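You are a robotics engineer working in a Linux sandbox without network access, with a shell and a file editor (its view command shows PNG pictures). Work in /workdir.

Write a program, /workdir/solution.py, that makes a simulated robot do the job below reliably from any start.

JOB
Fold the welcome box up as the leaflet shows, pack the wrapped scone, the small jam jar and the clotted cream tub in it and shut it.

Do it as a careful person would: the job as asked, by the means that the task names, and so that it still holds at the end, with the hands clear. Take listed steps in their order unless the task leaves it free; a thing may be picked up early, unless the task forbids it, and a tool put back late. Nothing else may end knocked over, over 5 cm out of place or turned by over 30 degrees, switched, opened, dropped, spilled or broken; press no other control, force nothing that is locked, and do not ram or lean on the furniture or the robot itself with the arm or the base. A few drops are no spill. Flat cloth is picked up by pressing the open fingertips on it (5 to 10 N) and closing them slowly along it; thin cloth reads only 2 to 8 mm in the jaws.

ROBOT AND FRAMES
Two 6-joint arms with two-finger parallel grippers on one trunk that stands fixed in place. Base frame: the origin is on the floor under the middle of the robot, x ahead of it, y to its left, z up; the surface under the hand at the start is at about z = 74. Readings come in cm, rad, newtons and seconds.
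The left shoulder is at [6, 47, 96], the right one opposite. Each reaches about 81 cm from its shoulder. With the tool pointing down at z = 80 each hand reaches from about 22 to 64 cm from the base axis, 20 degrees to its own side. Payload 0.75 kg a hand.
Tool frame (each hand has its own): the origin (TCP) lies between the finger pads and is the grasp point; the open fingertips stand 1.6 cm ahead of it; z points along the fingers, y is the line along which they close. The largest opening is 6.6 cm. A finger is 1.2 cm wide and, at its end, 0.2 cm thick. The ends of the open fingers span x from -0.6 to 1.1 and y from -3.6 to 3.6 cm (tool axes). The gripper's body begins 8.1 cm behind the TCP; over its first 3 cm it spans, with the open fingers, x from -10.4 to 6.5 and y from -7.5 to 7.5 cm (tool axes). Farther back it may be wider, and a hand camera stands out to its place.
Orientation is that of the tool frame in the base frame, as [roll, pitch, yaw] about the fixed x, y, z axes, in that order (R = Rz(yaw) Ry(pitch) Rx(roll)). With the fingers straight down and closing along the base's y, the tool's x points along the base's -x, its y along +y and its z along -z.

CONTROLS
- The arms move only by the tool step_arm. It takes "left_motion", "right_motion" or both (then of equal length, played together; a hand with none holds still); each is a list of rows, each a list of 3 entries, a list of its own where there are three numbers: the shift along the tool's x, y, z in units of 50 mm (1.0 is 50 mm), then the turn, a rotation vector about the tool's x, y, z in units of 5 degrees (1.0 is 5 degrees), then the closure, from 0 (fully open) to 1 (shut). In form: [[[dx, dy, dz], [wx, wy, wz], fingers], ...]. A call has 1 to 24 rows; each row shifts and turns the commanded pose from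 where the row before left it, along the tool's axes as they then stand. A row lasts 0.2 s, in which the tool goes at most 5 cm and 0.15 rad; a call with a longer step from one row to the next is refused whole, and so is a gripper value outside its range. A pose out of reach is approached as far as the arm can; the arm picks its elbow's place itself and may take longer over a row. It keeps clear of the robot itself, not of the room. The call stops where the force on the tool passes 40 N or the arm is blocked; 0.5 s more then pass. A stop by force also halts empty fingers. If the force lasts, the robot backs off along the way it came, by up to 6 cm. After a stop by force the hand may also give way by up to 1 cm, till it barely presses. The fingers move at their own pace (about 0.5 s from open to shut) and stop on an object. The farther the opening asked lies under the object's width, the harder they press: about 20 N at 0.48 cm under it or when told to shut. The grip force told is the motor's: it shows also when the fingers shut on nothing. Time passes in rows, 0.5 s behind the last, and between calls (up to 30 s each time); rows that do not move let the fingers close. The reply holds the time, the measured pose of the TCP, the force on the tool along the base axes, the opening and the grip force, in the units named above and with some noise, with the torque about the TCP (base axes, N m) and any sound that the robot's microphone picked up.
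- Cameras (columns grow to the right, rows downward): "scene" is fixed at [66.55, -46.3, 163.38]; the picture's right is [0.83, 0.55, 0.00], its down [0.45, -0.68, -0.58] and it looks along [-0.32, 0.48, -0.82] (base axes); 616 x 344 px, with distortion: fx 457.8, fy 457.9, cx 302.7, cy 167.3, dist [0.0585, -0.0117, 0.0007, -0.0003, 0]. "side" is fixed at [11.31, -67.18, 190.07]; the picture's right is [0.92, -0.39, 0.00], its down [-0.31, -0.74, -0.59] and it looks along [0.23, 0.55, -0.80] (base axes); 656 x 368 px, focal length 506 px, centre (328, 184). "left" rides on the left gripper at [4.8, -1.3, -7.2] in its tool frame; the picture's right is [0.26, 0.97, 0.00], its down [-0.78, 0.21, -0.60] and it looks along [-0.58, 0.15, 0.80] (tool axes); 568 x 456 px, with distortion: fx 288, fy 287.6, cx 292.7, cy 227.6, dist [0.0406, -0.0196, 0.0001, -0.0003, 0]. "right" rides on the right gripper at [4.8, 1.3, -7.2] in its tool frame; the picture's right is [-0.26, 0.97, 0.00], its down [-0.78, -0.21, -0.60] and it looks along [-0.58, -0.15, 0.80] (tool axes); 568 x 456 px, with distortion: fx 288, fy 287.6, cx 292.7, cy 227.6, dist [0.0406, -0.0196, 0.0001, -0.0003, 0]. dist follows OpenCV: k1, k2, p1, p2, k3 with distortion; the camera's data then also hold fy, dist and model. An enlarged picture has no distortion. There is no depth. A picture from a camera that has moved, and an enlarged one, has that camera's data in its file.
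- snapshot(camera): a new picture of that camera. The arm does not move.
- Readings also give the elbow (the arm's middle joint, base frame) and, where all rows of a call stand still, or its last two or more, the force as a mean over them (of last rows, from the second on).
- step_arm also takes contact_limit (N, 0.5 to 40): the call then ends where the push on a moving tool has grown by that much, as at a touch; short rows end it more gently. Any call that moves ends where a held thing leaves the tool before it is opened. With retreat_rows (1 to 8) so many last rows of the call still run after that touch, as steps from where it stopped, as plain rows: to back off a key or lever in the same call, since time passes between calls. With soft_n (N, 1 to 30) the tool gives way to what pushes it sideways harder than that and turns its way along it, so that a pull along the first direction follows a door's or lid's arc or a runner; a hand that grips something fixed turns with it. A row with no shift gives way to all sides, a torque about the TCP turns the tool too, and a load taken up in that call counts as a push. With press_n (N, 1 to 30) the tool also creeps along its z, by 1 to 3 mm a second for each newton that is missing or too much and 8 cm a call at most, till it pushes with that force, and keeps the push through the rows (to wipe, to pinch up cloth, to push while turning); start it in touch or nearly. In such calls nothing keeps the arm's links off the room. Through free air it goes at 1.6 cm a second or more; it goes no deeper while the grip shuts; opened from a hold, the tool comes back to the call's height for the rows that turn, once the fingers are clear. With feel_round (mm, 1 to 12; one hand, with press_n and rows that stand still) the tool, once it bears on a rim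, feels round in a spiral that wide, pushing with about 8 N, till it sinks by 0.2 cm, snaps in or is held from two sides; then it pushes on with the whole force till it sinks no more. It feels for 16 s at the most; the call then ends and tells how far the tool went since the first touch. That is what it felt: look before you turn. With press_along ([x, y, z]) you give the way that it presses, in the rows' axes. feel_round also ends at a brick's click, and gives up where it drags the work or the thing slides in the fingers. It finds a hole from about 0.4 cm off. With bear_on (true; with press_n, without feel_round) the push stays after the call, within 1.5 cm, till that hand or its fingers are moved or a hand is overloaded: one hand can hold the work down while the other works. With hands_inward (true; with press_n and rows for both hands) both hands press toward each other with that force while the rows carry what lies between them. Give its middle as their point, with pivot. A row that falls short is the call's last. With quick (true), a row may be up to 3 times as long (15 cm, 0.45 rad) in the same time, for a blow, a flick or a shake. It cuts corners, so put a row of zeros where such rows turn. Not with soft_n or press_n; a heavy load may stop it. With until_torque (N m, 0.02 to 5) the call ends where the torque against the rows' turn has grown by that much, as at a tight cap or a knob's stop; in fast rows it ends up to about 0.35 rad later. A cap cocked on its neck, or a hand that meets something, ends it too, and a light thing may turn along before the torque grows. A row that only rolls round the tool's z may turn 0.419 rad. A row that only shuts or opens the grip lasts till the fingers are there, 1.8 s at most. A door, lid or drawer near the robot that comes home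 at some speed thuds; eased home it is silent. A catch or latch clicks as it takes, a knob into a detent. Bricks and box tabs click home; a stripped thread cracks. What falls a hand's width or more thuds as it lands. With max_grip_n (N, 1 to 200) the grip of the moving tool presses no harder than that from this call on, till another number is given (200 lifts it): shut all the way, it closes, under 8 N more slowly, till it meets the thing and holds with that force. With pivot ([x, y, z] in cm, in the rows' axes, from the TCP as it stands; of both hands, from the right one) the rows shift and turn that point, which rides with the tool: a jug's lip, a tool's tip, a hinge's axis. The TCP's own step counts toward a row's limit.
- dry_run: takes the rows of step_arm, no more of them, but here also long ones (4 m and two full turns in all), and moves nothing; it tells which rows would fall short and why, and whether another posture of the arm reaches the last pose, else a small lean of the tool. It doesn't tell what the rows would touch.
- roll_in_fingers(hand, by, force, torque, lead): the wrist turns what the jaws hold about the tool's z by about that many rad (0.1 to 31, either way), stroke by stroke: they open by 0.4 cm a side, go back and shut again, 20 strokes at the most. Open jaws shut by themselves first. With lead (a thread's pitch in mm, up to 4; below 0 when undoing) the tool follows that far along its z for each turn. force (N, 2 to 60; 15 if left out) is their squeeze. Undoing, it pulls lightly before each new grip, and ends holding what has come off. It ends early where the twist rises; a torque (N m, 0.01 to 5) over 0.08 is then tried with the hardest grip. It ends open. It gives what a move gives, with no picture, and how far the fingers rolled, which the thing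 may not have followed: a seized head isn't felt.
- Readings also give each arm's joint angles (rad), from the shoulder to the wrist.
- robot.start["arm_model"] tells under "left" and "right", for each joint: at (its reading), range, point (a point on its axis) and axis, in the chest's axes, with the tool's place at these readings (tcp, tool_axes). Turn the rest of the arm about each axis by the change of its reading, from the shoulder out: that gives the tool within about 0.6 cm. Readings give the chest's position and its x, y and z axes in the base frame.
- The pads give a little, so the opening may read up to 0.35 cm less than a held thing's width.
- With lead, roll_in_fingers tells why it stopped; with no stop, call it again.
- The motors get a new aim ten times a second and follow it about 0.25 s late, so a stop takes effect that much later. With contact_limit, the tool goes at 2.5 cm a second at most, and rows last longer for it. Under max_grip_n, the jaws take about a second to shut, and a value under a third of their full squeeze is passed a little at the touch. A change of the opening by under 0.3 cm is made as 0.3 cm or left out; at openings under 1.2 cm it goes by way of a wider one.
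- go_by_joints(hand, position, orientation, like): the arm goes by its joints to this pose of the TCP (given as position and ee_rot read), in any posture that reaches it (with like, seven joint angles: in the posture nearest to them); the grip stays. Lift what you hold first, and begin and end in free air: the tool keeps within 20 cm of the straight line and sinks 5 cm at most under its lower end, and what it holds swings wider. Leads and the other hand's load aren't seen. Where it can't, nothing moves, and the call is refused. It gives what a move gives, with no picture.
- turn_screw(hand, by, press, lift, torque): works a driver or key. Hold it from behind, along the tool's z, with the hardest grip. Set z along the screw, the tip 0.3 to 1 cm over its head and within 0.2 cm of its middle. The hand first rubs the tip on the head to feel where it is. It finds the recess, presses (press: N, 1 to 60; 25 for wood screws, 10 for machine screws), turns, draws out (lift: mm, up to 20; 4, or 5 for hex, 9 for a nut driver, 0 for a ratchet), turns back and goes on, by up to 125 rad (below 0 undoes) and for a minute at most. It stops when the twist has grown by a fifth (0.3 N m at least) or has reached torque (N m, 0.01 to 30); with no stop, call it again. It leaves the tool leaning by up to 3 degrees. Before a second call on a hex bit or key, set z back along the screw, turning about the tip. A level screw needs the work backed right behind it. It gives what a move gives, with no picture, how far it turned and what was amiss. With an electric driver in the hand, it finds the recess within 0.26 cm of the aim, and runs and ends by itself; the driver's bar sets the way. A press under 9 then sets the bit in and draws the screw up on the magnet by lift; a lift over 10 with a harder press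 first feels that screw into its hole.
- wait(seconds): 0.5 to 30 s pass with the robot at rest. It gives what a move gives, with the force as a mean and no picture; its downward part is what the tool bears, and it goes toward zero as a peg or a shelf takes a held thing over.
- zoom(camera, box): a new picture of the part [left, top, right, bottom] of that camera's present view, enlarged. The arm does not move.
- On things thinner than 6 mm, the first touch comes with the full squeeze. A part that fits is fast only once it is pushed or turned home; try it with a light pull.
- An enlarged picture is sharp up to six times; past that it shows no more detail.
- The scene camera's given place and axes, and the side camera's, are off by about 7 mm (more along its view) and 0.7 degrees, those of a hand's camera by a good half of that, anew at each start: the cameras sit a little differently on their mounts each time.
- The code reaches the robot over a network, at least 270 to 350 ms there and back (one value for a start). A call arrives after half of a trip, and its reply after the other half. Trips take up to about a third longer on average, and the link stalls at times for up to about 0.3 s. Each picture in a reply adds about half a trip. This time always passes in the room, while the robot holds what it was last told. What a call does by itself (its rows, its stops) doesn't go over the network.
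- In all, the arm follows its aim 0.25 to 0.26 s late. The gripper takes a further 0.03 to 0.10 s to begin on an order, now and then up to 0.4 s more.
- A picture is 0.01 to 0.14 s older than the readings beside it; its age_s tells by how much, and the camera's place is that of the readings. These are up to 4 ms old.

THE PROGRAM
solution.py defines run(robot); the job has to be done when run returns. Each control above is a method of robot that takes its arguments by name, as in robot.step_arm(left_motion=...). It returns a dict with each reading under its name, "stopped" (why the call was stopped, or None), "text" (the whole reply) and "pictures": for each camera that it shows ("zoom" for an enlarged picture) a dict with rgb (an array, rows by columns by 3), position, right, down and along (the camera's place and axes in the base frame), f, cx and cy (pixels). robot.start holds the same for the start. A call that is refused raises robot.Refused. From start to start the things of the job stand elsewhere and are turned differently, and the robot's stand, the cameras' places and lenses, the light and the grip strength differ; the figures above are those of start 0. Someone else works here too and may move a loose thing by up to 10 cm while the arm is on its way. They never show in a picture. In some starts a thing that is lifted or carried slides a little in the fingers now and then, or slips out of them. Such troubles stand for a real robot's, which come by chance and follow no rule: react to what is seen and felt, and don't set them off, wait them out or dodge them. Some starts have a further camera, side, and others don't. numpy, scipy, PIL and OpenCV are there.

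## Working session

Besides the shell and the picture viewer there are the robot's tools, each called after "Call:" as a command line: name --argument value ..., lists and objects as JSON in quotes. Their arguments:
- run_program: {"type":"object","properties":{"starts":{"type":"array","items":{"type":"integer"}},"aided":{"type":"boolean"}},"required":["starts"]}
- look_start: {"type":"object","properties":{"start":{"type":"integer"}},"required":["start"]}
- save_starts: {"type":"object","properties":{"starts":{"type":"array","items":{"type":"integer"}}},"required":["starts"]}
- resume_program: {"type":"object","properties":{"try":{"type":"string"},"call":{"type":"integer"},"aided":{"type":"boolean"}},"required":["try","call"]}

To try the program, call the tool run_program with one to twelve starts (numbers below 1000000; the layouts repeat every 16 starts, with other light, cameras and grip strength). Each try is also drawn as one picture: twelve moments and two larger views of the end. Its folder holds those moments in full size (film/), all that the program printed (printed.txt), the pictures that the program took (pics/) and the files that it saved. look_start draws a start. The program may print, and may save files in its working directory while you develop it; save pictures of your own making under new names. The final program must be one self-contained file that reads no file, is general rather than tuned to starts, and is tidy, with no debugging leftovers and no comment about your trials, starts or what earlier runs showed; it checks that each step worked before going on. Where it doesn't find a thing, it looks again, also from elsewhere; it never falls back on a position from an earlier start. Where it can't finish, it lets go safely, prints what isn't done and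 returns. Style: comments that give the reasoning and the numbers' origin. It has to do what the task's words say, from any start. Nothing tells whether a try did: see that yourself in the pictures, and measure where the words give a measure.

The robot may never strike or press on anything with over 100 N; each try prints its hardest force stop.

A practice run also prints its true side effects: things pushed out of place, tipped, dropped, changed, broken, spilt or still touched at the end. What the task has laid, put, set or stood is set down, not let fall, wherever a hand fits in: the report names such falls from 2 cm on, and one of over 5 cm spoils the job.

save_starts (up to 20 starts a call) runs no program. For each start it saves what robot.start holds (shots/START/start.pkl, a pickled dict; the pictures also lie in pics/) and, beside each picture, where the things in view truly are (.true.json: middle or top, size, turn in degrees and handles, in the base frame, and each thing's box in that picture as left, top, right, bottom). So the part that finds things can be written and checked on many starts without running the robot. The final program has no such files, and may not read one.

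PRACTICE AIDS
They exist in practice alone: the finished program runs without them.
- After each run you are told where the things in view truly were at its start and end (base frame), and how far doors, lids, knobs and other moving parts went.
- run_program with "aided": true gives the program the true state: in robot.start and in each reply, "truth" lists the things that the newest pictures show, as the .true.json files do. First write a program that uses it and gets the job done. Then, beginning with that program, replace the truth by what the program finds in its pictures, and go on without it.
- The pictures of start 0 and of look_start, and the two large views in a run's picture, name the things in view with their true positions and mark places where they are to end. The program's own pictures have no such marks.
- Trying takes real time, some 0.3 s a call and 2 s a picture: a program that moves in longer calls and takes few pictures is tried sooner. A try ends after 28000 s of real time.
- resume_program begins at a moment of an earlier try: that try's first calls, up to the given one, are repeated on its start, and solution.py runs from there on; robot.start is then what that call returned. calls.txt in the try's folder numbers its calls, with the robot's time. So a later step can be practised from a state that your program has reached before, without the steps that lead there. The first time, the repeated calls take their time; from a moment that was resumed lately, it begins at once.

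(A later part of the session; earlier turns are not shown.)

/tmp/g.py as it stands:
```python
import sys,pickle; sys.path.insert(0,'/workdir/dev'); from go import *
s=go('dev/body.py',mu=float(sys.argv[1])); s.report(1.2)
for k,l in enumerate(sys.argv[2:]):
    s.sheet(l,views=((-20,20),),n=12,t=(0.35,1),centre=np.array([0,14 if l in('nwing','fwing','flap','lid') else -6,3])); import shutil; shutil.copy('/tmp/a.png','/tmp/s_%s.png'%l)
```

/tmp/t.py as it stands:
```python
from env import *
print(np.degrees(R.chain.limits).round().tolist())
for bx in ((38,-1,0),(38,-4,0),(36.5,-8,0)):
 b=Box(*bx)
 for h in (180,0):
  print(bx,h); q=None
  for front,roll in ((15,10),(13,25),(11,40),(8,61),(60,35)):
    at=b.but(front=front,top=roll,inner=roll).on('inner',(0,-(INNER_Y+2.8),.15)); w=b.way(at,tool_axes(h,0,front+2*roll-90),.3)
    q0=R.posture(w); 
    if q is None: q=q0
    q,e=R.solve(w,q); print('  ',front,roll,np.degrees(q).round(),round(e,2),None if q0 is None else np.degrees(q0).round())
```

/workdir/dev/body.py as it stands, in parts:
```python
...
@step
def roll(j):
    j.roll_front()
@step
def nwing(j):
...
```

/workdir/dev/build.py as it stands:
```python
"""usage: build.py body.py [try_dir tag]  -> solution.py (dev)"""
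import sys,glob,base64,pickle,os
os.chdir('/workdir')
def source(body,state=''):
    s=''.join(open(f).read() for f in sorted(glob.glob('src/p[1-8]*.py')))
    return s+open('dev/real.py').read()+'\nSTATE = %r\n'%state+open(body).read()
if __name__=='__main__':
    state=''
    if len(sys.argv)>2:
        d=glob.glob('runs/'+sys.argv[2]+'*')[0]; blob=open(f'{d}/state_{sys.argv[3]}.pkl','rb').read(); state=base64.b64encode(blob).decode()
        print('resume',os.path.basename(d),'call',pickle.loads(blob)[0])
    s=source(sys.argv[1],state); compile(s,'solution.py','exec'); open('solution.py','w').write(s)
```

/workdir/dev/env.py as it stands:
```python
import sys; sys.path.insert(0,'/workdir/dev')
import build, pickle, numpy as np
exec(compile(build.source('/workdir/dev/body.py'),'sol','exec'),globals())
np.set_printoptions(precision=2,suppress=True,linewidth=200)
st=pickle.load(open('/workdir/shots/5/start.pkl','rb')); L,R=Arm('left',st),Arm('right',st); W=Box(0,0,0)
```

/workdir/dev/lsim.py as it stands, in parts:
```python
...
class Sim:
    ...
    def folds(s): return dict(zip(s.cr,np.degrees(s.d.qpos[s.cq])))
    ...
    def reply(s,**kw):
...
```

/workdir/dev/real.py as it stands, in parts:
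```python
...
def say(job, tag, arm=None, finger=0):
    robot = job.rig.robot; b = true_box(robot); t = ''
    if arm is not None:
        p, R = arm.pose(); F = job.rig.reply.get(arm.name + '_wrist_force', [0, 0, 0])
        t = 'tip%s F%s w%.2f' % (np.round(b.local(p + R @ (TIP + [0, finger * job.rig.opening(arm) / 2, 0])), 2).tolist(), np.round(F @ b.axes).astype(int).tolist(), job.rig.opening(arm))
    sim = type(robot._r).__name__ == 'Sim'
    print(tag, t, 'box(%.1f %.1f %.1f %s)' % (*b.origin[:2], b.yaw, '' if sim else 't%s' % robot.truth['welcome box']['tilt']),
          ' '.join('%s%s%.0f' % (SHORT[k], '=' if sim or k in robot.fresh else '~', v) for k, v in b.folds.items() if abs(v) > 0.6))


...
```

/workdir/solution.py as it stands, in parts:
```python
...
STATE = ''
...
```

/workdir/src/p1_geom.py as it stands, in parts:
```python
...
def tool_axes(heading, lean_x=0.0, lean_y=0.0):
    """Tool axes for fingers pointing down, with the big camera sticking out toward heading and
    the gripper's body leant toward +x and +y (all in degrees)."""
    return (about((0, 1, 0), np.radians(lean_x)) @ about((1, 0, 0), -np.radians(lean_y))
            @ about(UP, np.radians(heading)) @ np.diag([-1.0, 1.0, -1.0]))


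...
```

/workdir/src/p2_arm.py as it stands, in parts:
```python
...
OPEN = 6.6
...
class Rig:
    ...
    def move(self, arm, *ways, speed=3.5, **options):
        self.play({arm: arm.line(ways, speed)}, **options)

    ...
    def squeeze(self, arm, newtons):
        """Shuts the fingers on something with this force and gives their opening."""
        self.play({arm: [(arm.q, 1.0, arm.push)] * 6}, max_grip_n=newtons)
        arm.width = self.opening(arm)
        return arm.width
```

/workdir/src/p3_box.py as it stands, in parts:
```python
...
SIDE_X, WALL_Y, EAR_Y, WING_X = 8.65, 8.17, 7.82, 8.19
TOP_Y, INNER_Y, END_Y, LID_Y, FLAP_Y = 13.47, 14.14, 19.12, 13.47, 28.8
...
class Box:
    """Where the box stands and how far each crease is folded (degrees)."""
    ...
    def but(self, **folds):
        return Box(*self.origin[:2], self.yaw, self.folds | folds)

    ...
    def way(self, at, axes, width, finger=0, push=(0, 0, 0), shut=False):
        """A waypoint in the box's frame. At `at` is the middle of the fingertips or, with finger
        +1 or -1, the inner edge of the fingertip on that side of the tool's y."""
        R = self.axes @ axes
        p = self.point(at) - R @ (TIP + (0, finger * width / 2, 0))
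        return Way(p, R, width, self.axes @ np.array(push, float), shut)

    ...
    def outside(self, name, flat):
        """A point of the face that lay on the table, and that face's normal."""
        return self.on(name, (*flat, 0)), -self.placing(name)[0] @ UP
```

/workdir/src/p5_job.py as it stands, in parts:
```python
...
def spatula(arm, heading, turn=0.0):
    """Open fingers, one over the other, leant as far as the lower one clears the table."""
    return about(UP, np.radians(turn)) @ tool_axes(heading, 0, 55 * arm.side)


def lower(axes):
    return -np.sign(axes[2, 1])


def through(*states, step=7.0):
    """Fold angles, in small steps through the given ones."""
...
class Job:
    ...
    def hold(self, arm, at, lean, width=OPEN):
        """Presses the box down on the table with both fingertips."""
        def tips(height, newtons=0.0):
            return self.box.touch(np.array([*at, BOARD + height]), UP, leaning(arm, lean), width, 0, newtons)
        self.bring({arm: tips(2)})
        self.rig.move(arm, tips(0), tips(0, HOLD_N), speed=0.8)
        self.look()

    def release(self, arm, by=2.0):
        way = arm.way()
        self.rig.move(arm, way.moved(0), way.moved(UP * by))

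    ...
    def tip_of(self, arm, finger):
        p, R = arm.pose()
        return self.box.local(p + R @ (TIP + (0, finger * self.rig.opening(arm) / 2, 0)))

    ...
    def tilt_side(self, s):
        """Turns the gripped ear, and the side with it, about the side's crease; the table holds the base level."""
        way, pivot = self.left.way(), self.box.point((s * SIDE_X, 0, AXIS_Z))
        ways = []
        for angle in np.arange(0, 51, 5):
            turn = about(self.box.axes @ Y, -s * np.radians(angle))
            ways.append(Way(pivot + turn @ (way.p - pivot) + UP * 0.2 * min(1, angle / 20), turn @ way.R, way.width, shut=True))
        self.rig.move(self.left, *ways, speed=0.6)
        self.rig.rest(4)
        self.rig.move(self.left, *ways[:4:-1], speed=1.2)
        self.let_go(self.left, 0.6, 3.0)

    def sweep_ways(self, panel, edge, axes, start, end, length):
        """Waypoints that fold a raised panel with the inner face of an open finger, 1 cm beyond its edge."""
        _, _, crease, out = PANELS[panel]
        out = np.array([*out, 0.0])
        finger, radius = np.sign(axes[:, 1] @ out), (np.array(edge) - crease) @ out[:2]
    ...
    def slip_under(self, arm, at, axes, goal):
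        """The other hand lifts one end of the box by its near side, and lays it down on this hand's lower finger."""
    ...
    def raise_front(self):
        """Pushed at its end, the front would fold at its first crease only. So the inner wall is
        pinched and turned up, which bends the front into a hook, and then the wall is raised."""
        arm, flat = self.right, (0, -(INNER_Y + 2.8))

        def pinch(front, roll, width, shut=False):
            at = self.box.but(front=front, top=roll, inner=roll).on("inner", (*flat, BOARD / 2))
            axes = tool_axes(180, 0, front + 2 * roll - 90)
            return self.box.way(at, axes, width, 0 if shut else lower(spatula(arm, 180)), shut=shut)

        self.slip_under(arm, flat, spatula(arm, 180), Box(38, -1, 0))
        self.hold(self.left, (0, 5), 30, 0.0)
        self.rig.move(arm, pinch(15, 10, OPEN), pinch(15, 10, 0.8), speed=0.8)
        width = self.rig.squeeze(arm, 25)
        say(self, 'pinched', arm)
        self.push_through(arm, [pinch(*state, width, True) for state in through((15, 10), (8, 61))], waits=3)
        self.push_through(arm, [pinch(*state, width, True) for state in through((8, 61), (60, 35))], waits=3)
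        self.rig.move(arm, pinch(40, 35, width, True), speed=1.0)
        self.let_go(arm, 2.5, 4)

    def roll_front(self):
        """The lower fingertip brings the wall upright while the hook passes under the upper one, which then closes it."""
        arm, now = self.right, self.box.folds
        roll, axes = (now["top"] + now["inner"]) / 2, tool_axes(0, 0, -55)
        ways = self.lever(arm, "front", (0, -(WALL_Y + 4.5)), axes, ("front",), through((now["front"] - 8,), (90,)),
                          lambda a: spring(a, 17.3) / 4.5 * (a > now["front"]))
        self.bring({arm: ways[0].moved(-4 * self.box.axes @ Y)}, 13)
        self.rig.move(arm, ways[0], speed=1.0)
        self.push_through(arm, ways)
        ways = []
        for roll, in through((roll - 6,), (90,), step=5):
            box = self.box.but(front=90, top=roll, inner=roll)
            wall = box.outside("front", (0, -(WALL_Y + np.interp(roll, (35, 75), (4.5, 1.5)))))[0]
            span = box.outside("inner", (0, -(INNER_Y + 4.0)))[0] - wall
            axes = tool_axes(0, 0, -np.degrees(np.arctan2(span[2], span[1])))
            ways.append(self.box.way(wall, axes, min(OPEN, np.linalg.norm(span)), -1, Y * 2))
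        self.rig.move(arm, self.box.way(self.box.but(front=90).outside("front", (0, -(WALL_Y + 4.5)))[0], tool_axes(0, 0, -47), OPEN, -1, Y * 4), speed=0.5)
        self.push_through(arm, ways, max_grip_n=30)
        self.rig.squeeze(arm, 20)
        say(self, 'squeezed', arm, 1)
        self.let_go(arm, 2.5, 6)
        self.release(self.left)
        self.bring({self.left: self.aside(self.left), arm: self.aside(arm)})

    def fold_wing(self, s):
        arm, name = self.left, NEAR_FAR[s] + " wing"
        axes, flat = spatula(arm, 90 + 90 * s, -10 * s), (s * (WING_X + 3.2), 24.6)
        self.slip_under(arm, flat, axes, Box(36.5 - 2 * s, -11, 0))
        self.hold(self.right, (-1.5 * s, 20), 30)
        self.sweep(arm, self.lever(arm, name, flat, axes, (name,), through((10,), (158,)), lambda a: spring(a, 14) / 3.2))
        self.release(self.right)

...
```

```bash
cd /workdir; echo $PYTHONPATH; cat > /tmp/r <<'E'
#!/bin/sh
cd /workdir; PYTHONPATH=$PYTHONPATH:/workdir/dev exec python3 "$@"
E
chmod +x /tmp/r; /tmp/r /tmp/t.py
```

```text
[[-175.0, 175.0], [-104.0, 70.0], [2.0, 178.0], [-175.0, 175.0], [-105.0, 126.0], [-175.0, 175.0]]
(38, -1, 0) 180
   15 10 [ 21.  35. 122.  93.  50. 119.] 0.0 [ 21.  35. 122.  93.  50. 119.]
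   13 25 [ 34.  26. 113.  44.  33. 175.] 0.82 None
   11 40 [ 46.  33.  93.  -1.  54. 175.] 17.91 [  46.   33.   93.   -1.   54. -134.]
   8 61 [ 57.  63.  47. -21. 104. 175.] 21.9 [  57.   63.   47.  -21.  104. -122.]
   60 35 [ 58.  69.  26. -23. 118. 175.] 20.4 [  58.   69.   27.  -23.  118. -126.]
(38, -1, 0) 0
   15 10 [ 21.  35. 121.  92.  50. -60.] 0.0 [ 21.  35. 121.  92.  50. -60.]
   13 25 [ 33.  27. 112.  44.  34.  -2.] 0.0 [ 33.  27. 112.  44.  34.  -2.]
   11 40 [45. 34. 92. -1. 55. 46.] 0.0 [45. 34. 92. -1. 55. 46.]
   8 61 [ 56.  64.  45. -22. 105.  57.] 0.0 [ 56.  64.  45. -22. 105.  57.]
   60 35 [ 58.  70.  22. -23. 120.  52.] 1.59 None
(38, -4, 0) 180
   15 10 [ 16.  34. 124.  90.  52. 117.] 0.0 [ 16.  34. 124.  90.  52. 117.]
   13 25 [ 30.  24. 117.  46.  33. 172.] 0.0 [ 30.  24. 117.  46.  33. 172.]
   11 40 [ 43.  30.  99.  -1.  51. 175.] 16.97 [  43.   30.   99.   -1.   52. -136.]
   8 61 [ 55.  56.  60. -22.  97. 175.] 22.24 [  55.   56.   60.  -22.   97. -121.]
   60 35 [ 57.  59.  48. -22. 107. 175.] 21.39 [  57.   59.   48.  -22.  107. -124.]
(38, -4, 0) 0
   15 10 [ 16.  34. 123.  88.  52. -61.] 0.0 [ 16.  34. 123.  88.  52. -61.]
   13 25 [ 29.  25. 116.  45.  34.  -8.] 0.0 [ 29.  25. 116.  45.  34.  -8.]
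   11 40 [43. 31. 98. -1. 52. 43.] 0.0 [43. 31. 98. -1. 52. 43.]
   8 61 [ 54.  57.  59. -22.  98.  58.] 0.0 [ 54.  57.  59. -22.  98.  58.]
   60 35 [ 56.  60.  46. -22. 108.  55.] 0.0 [ 56.  60.  46. -22. 108.  55.]
(36.5, -8, 0) 180
   15 10 [ 10.  32. 129.  86.  54. 113.] 0.0 [ 10.  32. 129.  86.  54. 113.]
   13 25 [ 25.  20. 124.  49.  33. 163.] 0.0 [ 25.  20. 124.  49.  33. 163.]
   11 40 [ 40.  25. 109.  -1.  47. 175.] 16.06 [  40.   25.  109.   -1.   47. -139.]
   8 61 [ 54.  48.  77. -22.  89. 175.] 23.02 [  54.   48.   77.  -22.   89. -119.]
   60 35 [ 56.  49.  68. -22.  98. 175.] 22.38 [  56.   49.   68.  -22.   98. -121.]
(36.5, -8, 0) 0
   15 10 [  9.  33. 128.  85.  54. -66.] 0.0 [  9.  33. 128.  85.  54. -66.]
   13 25 [ 25.  21. 123.  48.  34. -16.] 0.0 [ 25.  21. 123.  48.  34. -16.]
   11 40 [ 40.  25. 108.  -1.  48.  40.] 0.0 [ 40.  25. 108.  -1.  48.  40.]
   8 61 [ 53.  49.  75. -23.  90.  60.] 0.0 [ 53.  49.  75. -23.  90.  60.]
   60 35 [ 55.  49.  66. -22.  98.  58.] 0.0 [ 55.  49.  66. -22.  98.  58.]
```

```bash
cd /workdir; python3 - <<'E'
s=open('src/p5_job.py').read()
s=s.replace("axes = tool_axes(180, 0, front + 2 * roll - 90)","axes = tool_axes(0, 0, front + 2 * roll - 90)").replace("lower(spatula(arm, 180))","lower(spatula(arm, 0))").replace("self.slip_under(arm, flat, spatula(arm, 180), Box(38, -1, 0))","self.slip_under(arm, flat, spatula(arm, 0), Box(37.5, -6, 0))")
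open('src/p5_job.py','w').write(s)
E
python3 /tmp/g.py 1.5 front roll 2>&1 | cut -c1-420 | tail -n +12
```

```text
under tip[0.09, -17.74, 0.57] F[-13, -6, 12] w6.60 box(37.5 -5.1 1.2 ) front=3 top=2 inner=1 ns=83 nfe=80 nbe=80 fs=78 fw=1 ffe=80 fbe=80
pinched tip[-0.08, -16.0, 3.61] F[-5, 0, 9] w0.26 box(37.6 -5.4 1.8 ) front=19 top=8 inner=7 ns=80 nfe=80 nbe=80 fs=78 ffe=80 fbe=80
pushed [-0.4  0.4 -0.4] tip[0.07, -11.87, 3.59] F[-20, -31, 12] w0.32 box(37.6 -5.4 2.0 ) front=11 top=63 inner=56 ns=80 nfe=80 nbe=80 fs=78 ffe=80 fbe=80
pushed [-0.3  0.9  0.3] tip[0.06, -9.32, 7.37] F[-30, -49, 4] w0.36 box(37.8 -5.2 2.7 ) front=56 top=37 inner=33 ns=80 nfe=82 nbe=80 fs=78 ffe=80 fbe=80
END front  box(37.8 -5.2 2.5 ) front=30 top=34 inner=30 ns=80 nfe=81 nbe=80 fs=78 ffe=80 fbe=80
pushed [-0.  -0.   0.1] tip[-0.0, -8.5, 4.55] F[-15, -16, 11] w6.62 box(37.7 -5.2 2.5 ) front=87 top=33 inner=29 ns=79 nfe=89 nbe=80 fs=77 ffe=90 fbe=80
pushed [-0.3 -0.2 -0.9] tip[0.39, -7.05, 3.09] F[-23, -28, 31] w1.40 box(37.8 -5.1 3.1 ) front=91 top=77 inner=97 ns=85 nfe=92 nbe=80 fs=85 ffe=92 fbe=80
   SOUND a click
squeezed tip[0.43, -7.35, 2.76] F[-20, -25, 27] w1.16 box(37.8 -5.1 3.1 ) front=91 top=90 inner=90 ns=87 nfe=90 nbe=80 fs=87 ffe=90 fbe=80
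END roll  box(37.4 -5.3 1.3 ) front=89 top=82 inner=83 ns=86 nfe=89 nbe=80 fs=86 ffe=89 fbe=80
under tip[-10.94, 25.09, 0.61] F[-7, 10, 13] w6.60 box(38.5 -11.4 0.9 ) front=89 top=82 inner=83 back=-3 lid=-2 ns=86 nfe=89 nbe=80 fs=86 ffe=89 fbe=80
pushed [ 0.6 -0.1  0.8] tip[-5.64, 24.66, 1.68] F[-4, -4, 13] w6.52 box(39.1 -11.3 1.3 ) front=89 top=82 inner=83 ns=86 nw=157 nfe=89 nbe=80 fs=86 ffe=89 fbe=80
END nwing  box(39.1 -11.3 1.2 ) front=89 top=82 inner=83 ns=86 nw=92 nfe=89 nbe=80 fs=86 ffe=89 fbe=80
under tip[12.1, 24.57, 0.6] F[-20, 10, 12] w6.60 box(34.4 -11.4 0.8 ) front=89 top=82 inner=83 back=-3 lid=-2 ns=86 nw=92 nfe=89 nbe=80 fs=86 ffe=89 fbe=80
pushed [ 0.6 -0.1  0.8] tip[4.52, 24.91, 0.45] F[18, -7, -11] w6.60 box(34.8 -11.3 -1.4 ) front=89 top=82 inner=83 ns=86 nw=92 nfe=89 nbe=80 fs=86 ffe=89 fbe=80
END fwing  box(34.7 -11.3 -1.2 ) front=89 top=82 inner=83 ns=86 nw=92 nfe=89 nbe=80 fs=86 ffe=89 fbe=80
under tip[0.8, 32.44, 0.53] F[-12, 8, 12] w6.61 box(36.4 -11.7 0.3 ) front=89 top=82 inner=83 back=-1 lid=-1 ns=86 nw=92 nfe=89 nbe=80 fs=86 ffe=89 fbe=80
pushed [-0.1 -0.1  0. ] tip[-0.19, 26.18, 0.71] F[6, -1, 6] w6.45 box(36.5 -11.7 -0.8 ) front=89 top=82 inner=83 flap=173 ns=86 nw=92 nfe=89 nbe=80 fs=86 fw=1 ffe=89 fbe=80
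END flap  box(36.5 -11.7 -0.9 ) front=89 top=82 inner=83 flap=102 ns=86 nw=92 nfe=89 nbe=80 fs=86 ffe=89 fbe=80
under tip[0.86, 27.44, 0.53] F[-12, 10, 12] w6.61 box(36.3 -11.7 0.0 ) front=89 top=82 inner=83 back=-1 lid=-1 flap=102 ns=86 nw=92 nfe=89 nbe=80 fs=86 ffe=89 fbe=80
pushed [-0.   0.   0.1] tip[-0.03, 7.19, 17.68] F[15, -13, -2] w6.60 box(36.5 -11.6 -0.8 ) front=89 top=82 inner=83 back=62 lid=44 flap=102 ns=86 nw=92 nfe=89 nbe=86 fs=86 ffe=89 fbe=86
END lid  box(36.5 -11.6 -0.9 ) front=89 top=82 inner=83 back=29 lid=20 flap=102 ns=86 nw=92 nfe=89 nbe=81 fs=86 ffe=89 fbe=80
sim 436 s real 20 s
  park:  || GAPS  
  near: left finger1 | table 18N, left finger1 | near back ear 8N, back | left finger-1 10N, left finger-1 | near back ear 13N, left finger-1 | table 6N, base | right finger-1 9N, base | right finger1 20N, left finger1 | near side 20N || GAPS  j4 0.39
  far: left finger-1 | near side 5N, left finger1 | near side 8N, left finger1 | table 14N, far back ear | left finger1 11N, back | left finger-1 11N, far back ear | left finger-1 10N, base | right finger1 6N, base | right finger-1 17N, far side | left finger-1 15N || GAPS leaflet | left rail 1.0, left d405 | right finger1 0.8 j4 0.45
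  fears: left finger1 | near side 7N, left finger-1 | near side 5N, base | left finger1 6N, base | left finger-1 6N, near front ear | right finger-1 3N, far front ear | right finger1 3N || GAPS left rail | platform 0.6 j4 0.22
  bears: base | right finger1 6N, base | right finger-1 6N, left finger1 | near back ear 3N, far back ear | left finger-1 3N || GAPS  j4 0.24
  front: left finger1 | near side 9N, left finger-1 | near side 6N, inner | right finger-1 12N, base | left finger1 17N, base | left finger-1 17N, inner | right finger1 8N, left cam | right rail 15N || GAPS left cam | right rail -0.0 
  roll: base | left finger1 17N, base | left finger-1 17N, inner | right finger1 10N, front | right finger-1 26N, base | right finger1 1N || GAPS left cam | right rail 0.5 
  nwing: near side | right finger1 7N, near side | right finger-1 10N, left finger1 | near wing 14N, lid | right finger-1 7N, lid | right finger1 12N, left finger1 | table 28N || GAPS  
  fwing: near side | right finger1 7N, near side | right finger-1 11N, lid | right finger1 5N, lid | right finger-1 5N, left finger-1 | lid 5N || GAPS  j4 0.43
  flap: near side | right finger1 7N, near side | right finger-1 11N, flap | left finger1 18N, lid | right finger1 6N, lid | right finger-1 9N || GAPS  
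  lid: near side | right finger1 8N, near side | right finger-1 11N, flap | left finger1 0N, left finger1 | lid 2N, base | right finger1 5N, base | right finger-1 5N || GAPS right body | top 1.0, inner | right body 1.2, front | right body 1.1 
```

```bash
cd /workdir; sed -i 's/self.hold(self.left, (0, 5), 30, 0.0)/self.hold(self.left, (0, 5.5), 38, 0.0)/; s/(8, 61)/(8, 58)/g; s/(60, 35))/(60, 32))/; s/pinch(40, 35, width, True)/pinch(40, 32, width, True)/' src/p5_job.py; python3 /tmp/g.py 1.5 2>&1 | cut -c1-320 | grep -E '^  (front|roll)|END (front|roll)'; python3 dev/build.py dev/body.py 041 far
```

```text
END front  box(37.6 -5.4 1.8 ) front=32 top=31 inner=28 ns=80 nfe=81 nbe=80 fs=78 ffe=80 fbe=80
END roll  box(37.3 -5.1 1.2 ) front=89 top=83 inner=83 ns=86 nfe=89 nbe=80 fs=86 ffe=89 fbe=80
  front: left finger1 | near side 9N, left finger-1 | near side 6N, inner | right finger-1 9N, base | left finger1 7N, base | left finger-1 7N, inner | right finger1 6N || GAPS  
  roll: base | left finger1 15N, base | left finger-1 15N, inner | right finger1 10N, front | right finger-1 25N || GAPS  
resume 041_start5 call 62
```

Call:
resume_program --try "runs/041_start5" --call 62 --aided true

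```text
start 5: the program crashed; ended at 466 s after 168 calls; force stops 1, the hardest at 40 N; side effects: cream tea box is still touched; cream tea box front is still touched; cream tea box inner is still touched; picture: runs/042_start5/film.png
truly, at the start (base frame, cm): welcome box middle [44.8, 3.0, 74.1], turned -6.0 degrees; wrapped scone middle [61.6, -16.2, 75.5], turned 135.0 degrees; welcome box inside top [44.8, 3.2, 74.3], turned -6.0 degrees; small jam jar middle [44.7, -21.6, 75.6], turned 63.0 degrees; clotted cream tub middle [38.3, -30.2, 75.3], turned -17.0 degrees; welcome box left side middle [33.6, 4.3, 74.1], turned to -0.0 degrees (shut 90.0, open 0.0); welcome box left back ear middle [34.8, 15.0, 74.1], turned to 0.0 degrees (shut 90.0, open 0.0); welcome box back wall middle [46.0, 13.8, 74.1], turned to -0.0 degrees (shut 90.0, open 0.0); welcome box left front ear middle [32.4, -6.4, 74.1], turned to -0.0 degrees (shut 90.0, open 0.0); welcome box front wall middle [43.6, -7.7, 74.1], turned to -0.0 degrees (shut 90.0, open 0.0); welcome box inner wall middle [43.0, -13.6, 74.1], turned to -0.0 degrees (shut 90.0, open 0.0); welcome box left lid wing middle [37.0, 25.5, 74.1], turned to 0.0 degrees (shut 90.0, open 0.0); welcome box wall top middle [43.3, -10.7, 74.1], turned to -0.0 degrees (shut 90.0, open 0.0); welcome box lid middle [47.2, 24.0, 74.1], turned to 0.0 degrees (shut 90.0, open 0.0); welcome box right side middle [56.1, 1.8, 74.1], turned to -0.0 degrees (shut 90.0, open 0.0); welcome box right back ear middle [57.2, 12.5, 74.1], turned to 0.0 degrees (shut 90.0, open 0.0)
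truly, at the end (base frame, cm): welcome box middle [37.8, -5.4, 74.1], turned 2.0 degrees; wrapped scone middle [61.6, -16.2, 75.5], turned 135.0 degrees; welcome box inside top [37.8, -5.3, 74.3], turned 2.0 degrees; small jam jar middle [54.7, -24.9, 75.6], turned 53.0 degrees; clotted cream tub middle [54.3, -15.9, 75.3], turned -12.0 degrees; welcome box inner wall middle [37.9, -10.5, 80.3], turned to 72.5 degrees (shut 90.0, open 0.0); welcome box wall top middle [38.0, -13.2, 79.8], turned to 9.9 degrees (shut 90.0, open 0.0); welcome box back wall middle [37.5, 5.4, 74.2], turned to 0.0 degrees (shut 90.0, open 0.0); welcome box front wall middle [38.0, -13.4, 76.8], turned to 93.6 degrees (shut 90.0, open 0.0); welcome box right back ear middle [44.0, 3.0, 77.4], turned to 80.4 degrees (shut 90.0, open 0.0); welcome box left back ear middle [31.1, 2.6, 77.4], turned to 82.6 degrees (shut 90.0, open 0.0); welcome box right front ear middle [44.5, -12.3, 77.4], turned to 105.3 degrees (shut 90.0, open 0.0); welcome box left front ear middle [31.5, -12.6, 77.4], turned to 106.6 degrees (shut 90.0, open 0.0); welcome box right side middle [47.0, -5.2, 76.7], turned to 76.6 degrees (shut 90.0, open 0.0); welcome box left side middle [28.5, -5.7, 76.7], turned to 77.0 degrees (shut 90.0, open 0.0); welcome box lid middle [37.2, 15.7, 74.1], turned to -0.0 degrees (shut 90.0, open 0.0)
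truly, parts that move: welcome box left side turns from 90 (shut) to 0 (open) degrees: -0 at the start, -0.3 to 145.2 on the way, 77 at the end; welcome box left back ear turns from 90 (shut) to 0 (open) degrees: 0 at the start, -25 to 144 on the way, 82.6 at the end; welcome box back wall turns from 90 (shut) to 0 (open) degrees: -0 at the start, -0.6 to 3.7 on the way, 0 at the end; welcome box left front ear turns from 90 (shut) to 0 (open) degrees: -0 at the start, -25 to 142.3 on the way, 106.6 at the end; welcome box front wall turns from 90 (shut) to 0 (open) degrees: -0 at the start, -0 to 94 on the way, 93.6 at the end; welcome box inner wall turns from 90 (shut) to 0 (open) degrees: -0 at the start, -0 to 95.2 on the way, 72.5 at the end; welcome box left lid wing turns from 90 (shut) to 0 (open) degrees: 0 at the start, 0 to 0.6 on the way, 0.6 at the end; welcome box wall top turns from 90 (shut) to 0 (open) degrees: -0 at the start, -0 to 15.9 on the way, 9.9 at the end
37.9 5.2 0.8 t0) ns=81 nfe=78 nbe=83 fs=74 fw~1 ffe=79 fbe=138
END bears  box(37.9 5.2 0.8 t0) ns=81 nfe=78 nbe=83 fs=74 fw~1 ffe=79 fbe=81
[front call 176 t=359]
under tip[-0.05, -17.06, 0.42] F[-6, -3, 6] w6.60 box(37.7 -5.3 0.2 t7) back=4 ns=88 nfe=78 nbe=83 fs=74 fw~1 ffe=79 fbe=80
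pinched tip[0.0, -16.04, 3.38] F[1, -2, 1] w0.20 box(37.7 -5.6 0.8 t0) front=18 top=8 inner=8 ns=86 nfe=78 nbe=83 fs=74 fw~1 ffe=79 fbe=80
pushed [-0.2  0.4  0.3] tip[-0.21, -12.18, 3.75] F[-10, -17, 4] w0.20 box(37.9 -5.5 1.9 t0) front=16 top=15 inner=95 ns=86 nfe=78 nbe=83 fs=74 fw~1 ffe=79 fbe=80
pushed [-0.3  0.   0.5] tip[-0.15, -9.34, 7.66] F[12, 13, -6] w0.20 box(37.7 -5.5 0.9 t1) front=62 top=6 inner=55 back=1 ns=81 nfe=83 nbe=83 fs=74 fw~1 ffe=80 fbe=80
END front  box(37.7 -5.5 0.9 t0) front=34 top=5 inner=55 ns=81 nfe=83 nbe=83 fs=74 fw~1 ffe=80 fbe=80
[roll call 221 t=445]
pushed [-0.  -0.2 -0.1] tip[-0.05, -8.27, 4.68] F[-8, -12, 4] w6.60 box(37.7 -5.6 1.0 t1) front=92 top=5 inner=54 ns=81 nfe=105 nbe=83 fs=74 fw~1 ffe=98 fbe=80
   STOP stopped in row 5 (right hand): the force on the tool passed its limit at 40 N (the readings are from after the stop); the commanded pose is now the measured one
Traceback (most recent call last):
  File "solution.py", line 905, in run
    true_look(j); j.at = f.__name__; mark(j, j.at); f(j); say(j, 'END ' + j.at)
                                                    ~^^^
  File "solution.py", line 889, in roll
    j.roll_front()
    ~~~~~~~~~~~~^^
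  File "solution.py", line 701, in roll_front
    self.push_through(arm, ways, max_grip_n=30)
    ~~~~~~~~~~~~~~~~~^^^^^^^^^^^^^^^^^^^^^^^^^^
  File "solution.py", line 591, in push_through
    self.rig.play({arm: steps, holder: [(holder.q, holder.closure, hold - push * (1, 1, 0))
    ~~~~~~~~~~~~~^^^^^^^^^^^^^^^^^^^^^^^^^^^^^^^^^^^^^^^^^^^^^^^^^^^^^^^^^^^^^^^^^^^^^^^^^^
  File "solution.py", line 280, in play
    raise Stopped(reply["stopped"])
<run_path>.Stopped: stopped in row 5 (right hand): the force on the tool passed its limit at 40 N (the readings are from after the stop); the commanded pose is now the measured one
```

```bash
cd /workdir; head -12 runs/042_start5/printed.txt | cut -c1-200; tail -5 runs/042_start5/calls.txt | cut -c1-600; python3 - <<'E'
import cv2
a=cv2.imread('/workdir/runs/042_start5/film.png'); cv2.imwrite('/tmp/b.png',a[600:])
E
```

```text
[far call 62 t=127]
pushed [0.6 0.  0.4] tip[-0.2, 2.43, 2.64] F[11, -8, -2] w6.56 box(35.1 5.3 2.8 t0) ns=85 nfe=-10 nbe=-10 fs=136 fw~1 ffe=-4 fbe=-4
END far  box(35.1 5.3 2.7 t0) ns=85 nfe=-10 nbe=-10 fs=80 fw=1 ffe=-1 fbe=-1
[fears call 105 t=221]
pushed [ 0.2 -0.4 -0.1] tip[-2.85, -4.79, 0.69] F[-2, 0, 4] w3.11 box(38.0 5.3 0.3 t0) ns=80 nfe=142 nbe=-10 fs=80 fw~1 ffe=-1 fbe=-1
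pushed [-0.3 -0.1 -0.1] tip[2.83, -4.99, 0.95] F[8, 7, -7] w3.13 box(37.9 5.3 0.8 t0) ns=80 nfe=83 nbe=-10 fs=74 fw~1 ffe=140 fbe=-1
END fears  box(38.0 5.3 0.8 t0) ns=80 nfe=83 nbe=-10 fs=74 fw~1 ffe=82 fbe=-1
[bears call 146 t=300]
pushed [ 0.2  0.3 -0. ] tip[-2.8, 4.84, 0.93] F[-3, 2, 0] w2.99 box(37.9 5.2 0.8 t0) ns=82 nfe=78 nbe=141 fs=75 fw~1 ffe=79 fbe=-1
pushed [-0.  0. -0.] tip[3.07, 5.03, 1.13] F[-2, 2, 4] w2.99 box(37.9 5.2 0.8 t0) ns=81 nfe=78 nbe=83 fs=74 fw~1 ffe=79 fbe=138
END bears  box(37.9 5.2 0.8 t0) ns=81 nfe=78 nbe=83 fs=74 fw~1 ffe=79 fbe=81
[front call 176 t=359]
226 456.0 s step_arm
227 458.7 s step_arm
228 460.1 s step_arm
229 463.9 s step_arm
230 465.6 s step_arm
```

View /tmp/b.png

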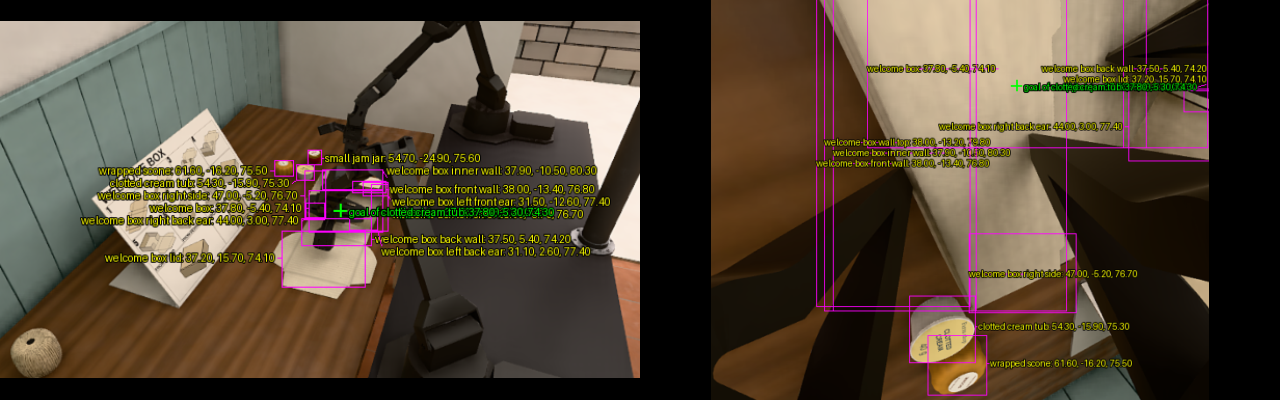

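```bash
cd /workdir; python3 - <<'E'
s=open('src/p5_job.py').read()
old=s[s.index("        ways = []\n        for roll, in through"):s.index("        self.rig.squeeze(arm, 20)")]
new='''        ways = []
        for top, inner in through((now["top"], now["inner"] - 8), (12, 85), (35, 90), (90, 90), step=5):
            box = self.box.but(front=90, top=top, inner=inner)
            wall = box.outside("front", (0, -(WALL_Y + np.interp(top + inner, (60, 140), (4.5, 1.5)))))[0]
            span = box.outside("inner", (0, -(INNER_Y + 3.5)))[0] - wall
            axes = tool_axes(0, 0, -np.degrees(np.arctan2(span[2], span[1])))
            ways.append(self.box.way(wall, axes, min(OPEN, np.linalg.norm(span)), -1, Y * 2))
        self.rig.move(arm, self.box.way(self.box.but(front=90).outside("front", (0, -(WALL_Y + 4.5)))[0], tool_axes(0, 0, -50), OPEN, -1, Y * 4), speed=0.5)
        for k in range(0, len(ways), 3):
            self.rig.move(arm, *ways[k:k + 3], speed=0.5, max_grip_n=30)
            say(self, 'w%.1f %s %s' % (arm.width, self.tip_of(arm, -1)[1:].round(1), self.rig.reply['right_grip_force']), arm, 1)
            if k % 6 == 0 and type(self.rig.robot._r).__name__ != 'Sim': self.rig.robot.snapshot(camera='right')
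'''
s=s.replace(old,new)
open('src/p5_job.py','w').write(s)
s=open('dev/real.py').read()
s=s.replace("for k, v in b.folds.items() if abs(v) > 0.6))","for k, v in b.folds.items() if abs(v) > 1.6 and not any(h in k for h in getattr(job, 'hide', ()))))")
open('dev/real.py','w').write(s)
s=open('dev/body.py').read()
s=s.replace("def roll(j):\n","def roll(j):\n    j.hide = ('back ear',)\n")
open('dev/body.py','w').write(s)
E
python3 dev/build.py dev/body.py 042 roll
```

```text
resume 042_start5 call 221
```

Call:
resume_program --try "runs/042_start5" --call 221 --aided true

```text
start 5: the program crashed; ended at 473 s after 17 calls; force stops 1, the hardest at 40 N; side effects: cream tea box is still touched; cream tea box front is still touched; cream tea box inner is still touched; picture: runs/043_start5/film.png
truly, at the start (base frame, cm): welcome box middle [44.8, 3.0, 74.1], turned -6.0 degrees; wrapped scone middle [61.6, -16.2, 75.5], turned 135.0 degrees; welcome box inside top [44.8, 3.2, 74.3], turned -6.0 degrees; small jam jar middle [44.7, -21.6, 75.6], turned 63.0 degrees; clotted cream tub middle [38.3, -30.2, 75.3], turned -17.0 degrees; welcome box left side middle [33.6, 4.3, 74.1], turned to -0.0 degrees (shut 90.0, open 0.0); welcome box left back ear middle [34.8, 15.0, 74.1], turned to 0.0 degrees (shut 90.0, open 0.0); welcome box back wall middle [46.0, 13.8, 74.1], turned to -0.0 degrees (shut 90.0, open 0.0); welcome box left front ear middle [32.4, -6.4, 74.1], turned to -0.0 degrees (shut 90.0, open 0.0); welcome box front wall middle [43.6, -7.7, 74.1], turned to -0.0 degrees (shut 90.0, open 0.0); welcome box inner wall middle [43.0, -13.6, 74.1], turned to -0.0 degrees (shut 90.0, open 0.0); welcome box left lid wing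 middle [37.0, 25.5, 74.1], turned to 0.0 degrees (shut 90.0, open 0.0); welcome box wall top middle [43.3, -10.7, 74.1], turned to -0.0 degrees (shut 90.0, open 0.0); welcome box lid middle [47.2, 24.0, 74.1], turned to 0.0 degrees (shut 90.0, open 0.0); welcome box right side middle [56.1, 1.8, 74.1], turned to -0.0 degrees (shut 90.0, open 0.0); welcome box right back ear middle [57.2, 12.5, 74.1], turned to 0.0 degrees (shut 90.0, open 0.0)
truly, at the end (base frame, cm): welcome box middle [37.6, -4.5, 74.1], turned 2.0 degrees; wrapped scone middle [61.6, -16.2, 75.5], turned 135.0 degrees; welcome box inside top [37.6, -4.4, 74.3], turned 2.0 degrees; small jam jar middle [54.7, -24.9, 75.6], turned 53.0 degrees; clotted cream tub middle [54.3, -15.9, 75.3], turned -12.0 degrees; welcome box wall top middle [37.8, -12.9, 79.8], turned to 10.4 degrees (shut 90.0, open 0.0); welcome box inner wall middle [37.8, -10.2, 79.9], turned to 87.8 degrees (shut 90.0, open 0.0); welcome box front wall middle [37.8, -12.8, 76.8], turned to 87.2 degrees (shut 90.0, open 0.0); welcome box back wall middle [37.3, 6.3, 74.2], turned to 0.1 degrees (shut 90.0, open 0.0); welcome box right front ear middle [44.1, -12.2, 77.3], turned to 89.0 degrees (shut 90.0, open 0.0); welcome box left back ear middle [31.2, 3.5, 77.3], turned to 82.5 degrees (shut 90.0, open 0.0); welcome box right back ear middle [43.7, 3.9, 77.3], turned to 80.3 degrees (shut 90.0, open 0.0); welcome box left front ear middle [31.6, -12.6, 77.3], turned to 89.0 degrees (shut 90.0, open 0.0); welcome box left side middle [28.5, -4.8, 76.8], turned to 79.9 degrees (shut 90.0, open 0.0); welcome box right side middle [46.7, -4.3, 76.8], turned to 79.7 degrees (shut 90.0, open 0.0); welcome box lid middle [37.1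, 16.6, 74.2], turned to -0.1 degrees (shut 90.0, open 0.0)
truly, parts that move: welcome box left side turns from 90 (shut) to 0 (open) degrees: -0 at the start, -0 to 89.3 on the way, 79.9 at the end; welcome box left back ear turns from 90 (shut) to 0 (open) degrees: 0 at the start, -10.4 to 144 on the way, 82.5 at the end; welcome box back wall turns from 90 (shut) to 0 (open) degrees: -0 at the start, -0.6 to 3.7 on the way, 0.1 at the end; welcome box left front ear turns from 90 (shut) to 0 (open) degrees: -0 at the start, -10.4 to 142.3 on the way, 89 at the end; welcome box front wall turns from 90 (shut) to 0 (open) degrees: -0 at the start, -0 to 92.8 on the way, 87.2 at the end; welcome box inner wall turns from 90 (shut) to 0 (open) degrees: -0 at the start, -0 to 95.2 on the way, 87.8 at the end; welcome box left lid wing turns from 90 (shut) to 0 (open) degrees: 0 at the start, 0 to 0.6 on the way, 0.6 at the end; welcome box wall top turns from 90 (shut) to 0 (open) degrees: -0 at the start, -0 to 15.9 on the way, 10.4 at the end
[roll call 221 t=445]
pushed [-0.  -0.2 -0.1] tip[-0.09, -8.29, 4.65] F[-8, -10, 5] w6.60 box(37.7 -5.6 0.9 t1) front=92 top=5 inner=54 ns=81 nfe=103 fs=74 ffe=97
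w4.6 [-8.2  4.7] 0.6 tip[0.2, -5.19, 8.05] F[-1, -3, -6] w4.70 box(37.5 -5.2 0.8 t0) front=90 top=5 inner=57 ns=79 nfe=90 fs=74 ffe=93
w4.7 [-8.   4.4] 0.9 tip[0.28, -4.68, 7.51] F[-11, -8, 7] w4.75 box(37.5 -5.2 0.8 t0) front=91 top=6 inner=64 ns=79 nfe=96 fs=74 ffe=97
w4.6 [-7.9  4.2] 1.9 tip[0.28, -4.36, 7.01] F[-10, -9, 11] w4.78 box(37.5 -5.2 0.8 t0) front=93 top=8 inner=69 ns=79 nfe=104 fs=76 ffe=100
w4.4 [-7.9  4. ] 2.9 tip[0.33, -4.3, 6.51] F[-12, -13, 17] w4.60 box(37.5 -5.2 0.8 t0) front=93 top=9 inner=75 ns=79 nfe=104 fs=77 ffe=101
w4.1 [-7.8  3.9] 9.3 tip[0.35, -4.34, 6.21] F[-14, -17, 25] w4.48 box(37.5 -5.1 1.0 t0) front=93 top=10 inner=79 ns=79 nfe=104 fs=78 ffe=102
w3.6 [-7.8  3.9] 14.9 tip[0.34, -4.47, 6.01] F[-14, -12, 30] w4.26 box(37.6 -5.1 1.1 t0) front=92 top=5 inner=88 ns=79 nfe=101 fs=79 ffe=101
   STOP stopped in row 3 (right hand): the force on the tool passed its limit at 40 N (the readings are from after the stop); the commanded pose is now the measured one
Traceback (most recent call last):
  File "solution.py", line 909, in run
    true_look(j); j.at = f.__name__; mark(j, j.at); f(j); say(j, 'END ' + j.at)
                                                    ~^^^
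  File "solution.py", line 893, in roll
    j.roll_front()
    ~~~~~~~~~~~~^^
  File "solution.py", line 702, in roll_front
    self.rig.move(arm, *ways[k:k + 3], speed=0.5, max_grip_n=30)
    ~~~~~~~~~~~~~^^^^^^^^^^^^^^^^^^^^^^^^^^^^^^^^^^^^^^^^^^^^^^^
  File "solution.py", line 287, in move
    self.play({arm: arm.line(ways, speed)}, **options)
    ~~~~~~~~~^^^^^^^^^^^^^^^^^^^^^^^^^^^^^^^^^^^^^^^^^
  File "solution.py", line 280, in play
    raise Stopped(reply["stopped"])
<run_path>.Stopped: stopped in row 3 (right hand): the force on the tool passed its limit at 40 N (the readings are from after the stop); the commanded pose is now the measured one
```

```bash
cd /workdir; python3 - <<'E'
s=open('src/p5_job.py').read()
s=s.replace('self.hold(self.left, (0, 5.5), 38, 0.0)','self.hold(self.left, (-3.3, 1), 28, 2.0)')
s=s.replace('arm, flat = self.right, (0, -(INNER_Y + 2.8))','arm, flat = self.right, (2.5, -(INNER_Y + 2.8))')
a=s.index("    def roll_front("); b=s.index("    def fold_wing(")
s=s[:a]+s[a:b].replace('(0, -(WALL_Y','(2.5, -(WALL_Y').replace('(0, -(INNER_Y','(2.5, -(INNER_Y')+s[b:]
open('src/p5_job.py','w').write(s)
s=open('dev/body.py').read()
s=s.replace("    j.hide = ('back ear',)\n","    j.hide = ('back ear',)\n    if STATE: j.release(j.left); j.hold(j.left, (-3.3, 1), 28, 2.0)\n")
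open('dev/body.py','w').write(s)
E
python3 /tmp/g.py 1.5 2>&1 | cut -c1-320 | grep -E '^  (front|roll)|END (front|roll)|TROUB'; python3 dev/build.py dev/body.py 042 roll
```

```text
END front  box(36.7 -3.8 4.3 ) ns=80 nfe=80 nbe=80 fs=78 ffe=80 fbe=80
END roll  box(36.6 -3.8 5.8 ) ns=80 nfe=80 fs=78 ffe=77
  front: left finger1 | near side 9N, left finger-1 | near side 7N, inner | right finger-1 8N, base | left finger1 5N, base | left finger-1 6N, left finger-1 | right rail 1N || GAPS left cam | right rail 0.5, left rail | right rail 0.1, left body | right rail 0.5, left finger-1 | right rail -0.0 
  roll: base | left finger1 7N, base | left finger-1 7N, inner | right rail 26N, far front ear | right finger-1 17N, far front ear | right finger1 20N || GAPS right rail | table 0.1, inner | right rail -0.1 
resume 042_start5 call 221
```

Call:
resume_program --try "runs/042_start5" --call 221 --aided true

```text
start 5: the program crashed; ended at 673 s after 125 calls; force stops 1, the hardest at 40 N; side effects: cream tea box lid is still touched; cream tea box flap is still touched; picture: runs/044_start5/film.png
truly, at the start (base frame, cm): welcome box middle [44.8, 3.0, 74.1], turned -6.0 degrees; wrapped scone middle [61.6, -16.2, 75.5], turned 135.0 degrees; welcome box inside top [44.8, 3.2, 74.3], turned -6.0 degrees; small jam jar middle [44.7, -21.6, 75.6], turned 63.0 degrees; clotted cream tub middle [38.3, -30.2, 75.3], turned -17.0 degrees; welcome box left side middle [33.6, 4.3, 74.1], turned to -0.0 degrees (shut 90.0, open 0.0); welcome box left back ear middle [34.8, 15.0, 74.1], turned to 0.0 degrees (shut 90.0, open 0.0); welcome box back wall middle [46.0, 13.8, 74.1], turned to -0.0 degrees (shut 90.0, open 0.0); welcome box left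 front ear middle [32.4, -6.4, 74.1], turned to -0.0 degrees (shut 90.0, open 0.0); welcome box front wall middle [43.6, -7.7, 74.1], turned to -0.0 degrees (shut 90.0, open 0.0); welcome box inner wall middle [43.0, -13.6, 74.1], turned to -0.0 degrees (shut 90.0, open 0.0); welcome box left lid wing middle [37.0, 25.5, 74.1], turned to 0.0 degrees (shut 90.0, open 0.0); welcome box wall top middle [43.3, -10.7, 74.1], turned to -0.0 degrees (shut 90.0, open 0.0); welcome box lid middle [47.2, 24.0, 74.1], turned to 0.0 degrees (shut 90.0, open 0.0); welcome box right side middle [56.1, 1.8, 74.1], turned to -0.0 degrees (shut 90.0, open 0.0); welcome box right back ear middle [57.2, 12.5, 74.1], turned to 0.0 degrees (shut 90.0, open 0.0)
truly, at the end (base frame, cm): welcome box middle [36.9, -11.5, 74.2], turned 1.0 degrees; wrapped scone middle [61.6, -16.2, 75.5], turned 135.0 degrees; small jam jar middle [54.7, -24.9, 75.6], turned 53.0 degrees; clotted cream tub middle [54.3, -15.9, 75.3], turned -12.0 degrees; welcome box lid middle [36.7, 9.6, 74.1], turned to 0.0 degrees (shut 90.0, open 0.0); welcome box lid flap middle [36.6, 15.1, 74.5], turned to 172.0 degrees (shut 90.0, open 0.0); welcome box back wall middle [36.8, -0.7, 74.1], turned to -0.0 degrees (shut 90.0, open 0.0); welcome box left lid wing middle [28.8, 9.9, 76.2], turned to 98.5 degrees (shut 90.0, open 0.0); welcome box right lid wing middle [44.8, 10.0, 76.2], turned to 93.4 degrees (shut 90.0, open 0.0); welcome box left back ear middle [30.9, -3.4, 77.0], turned to 82.4 degrees (shut 90.0, open 0.0); welcome box right back ear middle [43.1, -3.1, 77.2], turned to 80.1 degrees (shut 90.0, open 0.0); welcome box left side middle [28.1, -11.6, 76.8], turned to 85.9 degrees (shut 90.0,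 open 0.0); welcome box right side middle [46.0, -11.4, 76.8], turned to 80.6 degrees (shut 90.0, open 0.0); welcome box right front ear middle [43.2, -19.7, 77.2], turned to 81.5 degrees (shut 90.0, open 0.0); welcome box front wall middle [37.0, -21.4, 76.2], turned to 50.6 degrees (shut 90.0, open 0.0); welcome box inner wall middle [37.0, -21.4, 80.6], turned to 72.4 degrees (shut 90.0, open 0.0)
truly, parts that move: welcome box left side turns from 90 (shut) to 0 (open) degrees: -0 at the start, -0 to 89.9 on the way, 85.9 at the end; welcome box left back ear turns from 90 (shut) to 0 (open) degrees: 0 at the start, 0 to 82.6 on the way, 82.4 at the end; welcome box back wall turns from 90 (shut) to 0 (open) degrees: -0 at the start, -2.1 to 5 on the way, -0 at the end; welcome box left front ear turns from 90 (shut) to 0 (open) degrees: -0 at the start, -0 to 105.1 on the way, 84 at the end; welcome box front wall turns from 90 (shut) to 0 (open) degrees: -0 at the start, -0 to 92.4 on the way, 50.6 at the end; welcome box inner wall turns from 90 (shut) to 0 (open) degrees: -0 at the start, -0 to 124.9 on the way, 72.4 at the end; welcome box left lid wing turns from 90 (shut) to 0 (open) degrees: 0 at the start, 0 to 168.2 on the way, 98.5 at the end; welcome box wall top turns from 90 (shut) to 0 (open) degrees: -0 at the start, -0 to 35.9 on the way, 15.4 at the end
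=166 nfe=84 fs=81 ffe=82
END nwing  box(39.5 -11.0 1.9 t0) front=51 top~15 inner~73 ns=86 nw=98 nfe=84 fs=81 ffe=82
[fwing call 286 t=560]
under tip[11.51, 24.65, 0.69] F[-9, 4, 6] w6.60 box(34.8 -11.6 0.7 t8) front=51 top~15 inner=72 back=-2 ns=88 nw=98 nfe=85 fs~81 ffe~82
pushed [ 0.5 -0.2  0.8] tip[4.98, 24.92, 1.48] F[10, -2, -6] w6.58 box(34.6 -11.8 -1.2 t0) front~51 top~15 inner~72 ns=86 nw=98 nfe=84 fs=81 fw=163 ffe=82
END fwing  box(34.5 -11.7 -1.2 t0) front~51 top~15 inner~72 ns=86 nw=98 nfe=84 fs=81 fw=96 ffe=82
[flap call 317 t=620]
under tip[-0.13, 31.97, 0.46] F[-7, 3, 5] w6.60 box(36.7 -11.3 0.1 t8) front=51 top~15 inner=72 back=-2 ns=88 nw=98 nfe=85 fs~81 fw=93 ffe~82
   STOP stopped in row 1 (left hand): the force on the tool passed its limit at 40 N (the readings are from after the stop); the commanded pose is now the measured one
Traceback (most recent call last):
  File "solution.py", line 910, in run
    true_look(j); j.at = f.__name__; mark(j, j.at); f(j); say(j, 'END ' + j.at)
                                                    ~^^^
  File "solution.py", line 903, in flap
    j.fold_flap()
    ~~~~~~~~~~~^^
  File "solution.py", line 723, in fold_flap
    self.sweep(arm, self.lever(arm, "flap", flat, axes, ("flap",), through((10,), (172,)), lambda a: spring(a, 15.4) / 2.9))
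    ~~~~~~~~~~^^^^^^^^^^^^^^^^^^^^^^^^^^^^^^^^^^^^^^^^^^^^^^^^^^^^^^^^^^^^^^^^^^^^^^^^^^^^^^^^^^^^^^^^^^^^^^^^^^^^^^^^^^^^^^
  File "solution.py", line 601, in sweep
    holder, hold = self.other(arm), self.push_through(arm, ways, waits=waits)
                                    ~~~~~~~~~~~~~~~~~^^^^^^^^^^^^^^^^^^^^^^^^
  File "solution.py", line 591, in push_through
    self.rig.play({arm: steps, holder: [(holder.q, holder.closure, hold - push * (1, 1, 0))
    ~~~~~~~~~~~~~^^^^^^^^^^^^^^^^^^^^^^^^^^^^^^^^^^^^^^^^^^^^^^^^^^^^^^^^^^^^^^^^^^^^^^^^^^
  File "solution.py", line 280, in play
    raise Stopped(reply["stopped"])
<run_path>.Stopped: stopped in row 1 (left hand): the force on the tool passed its limit at 40 N (the readings are from after the stop); the commanded pose is now the measured one
```

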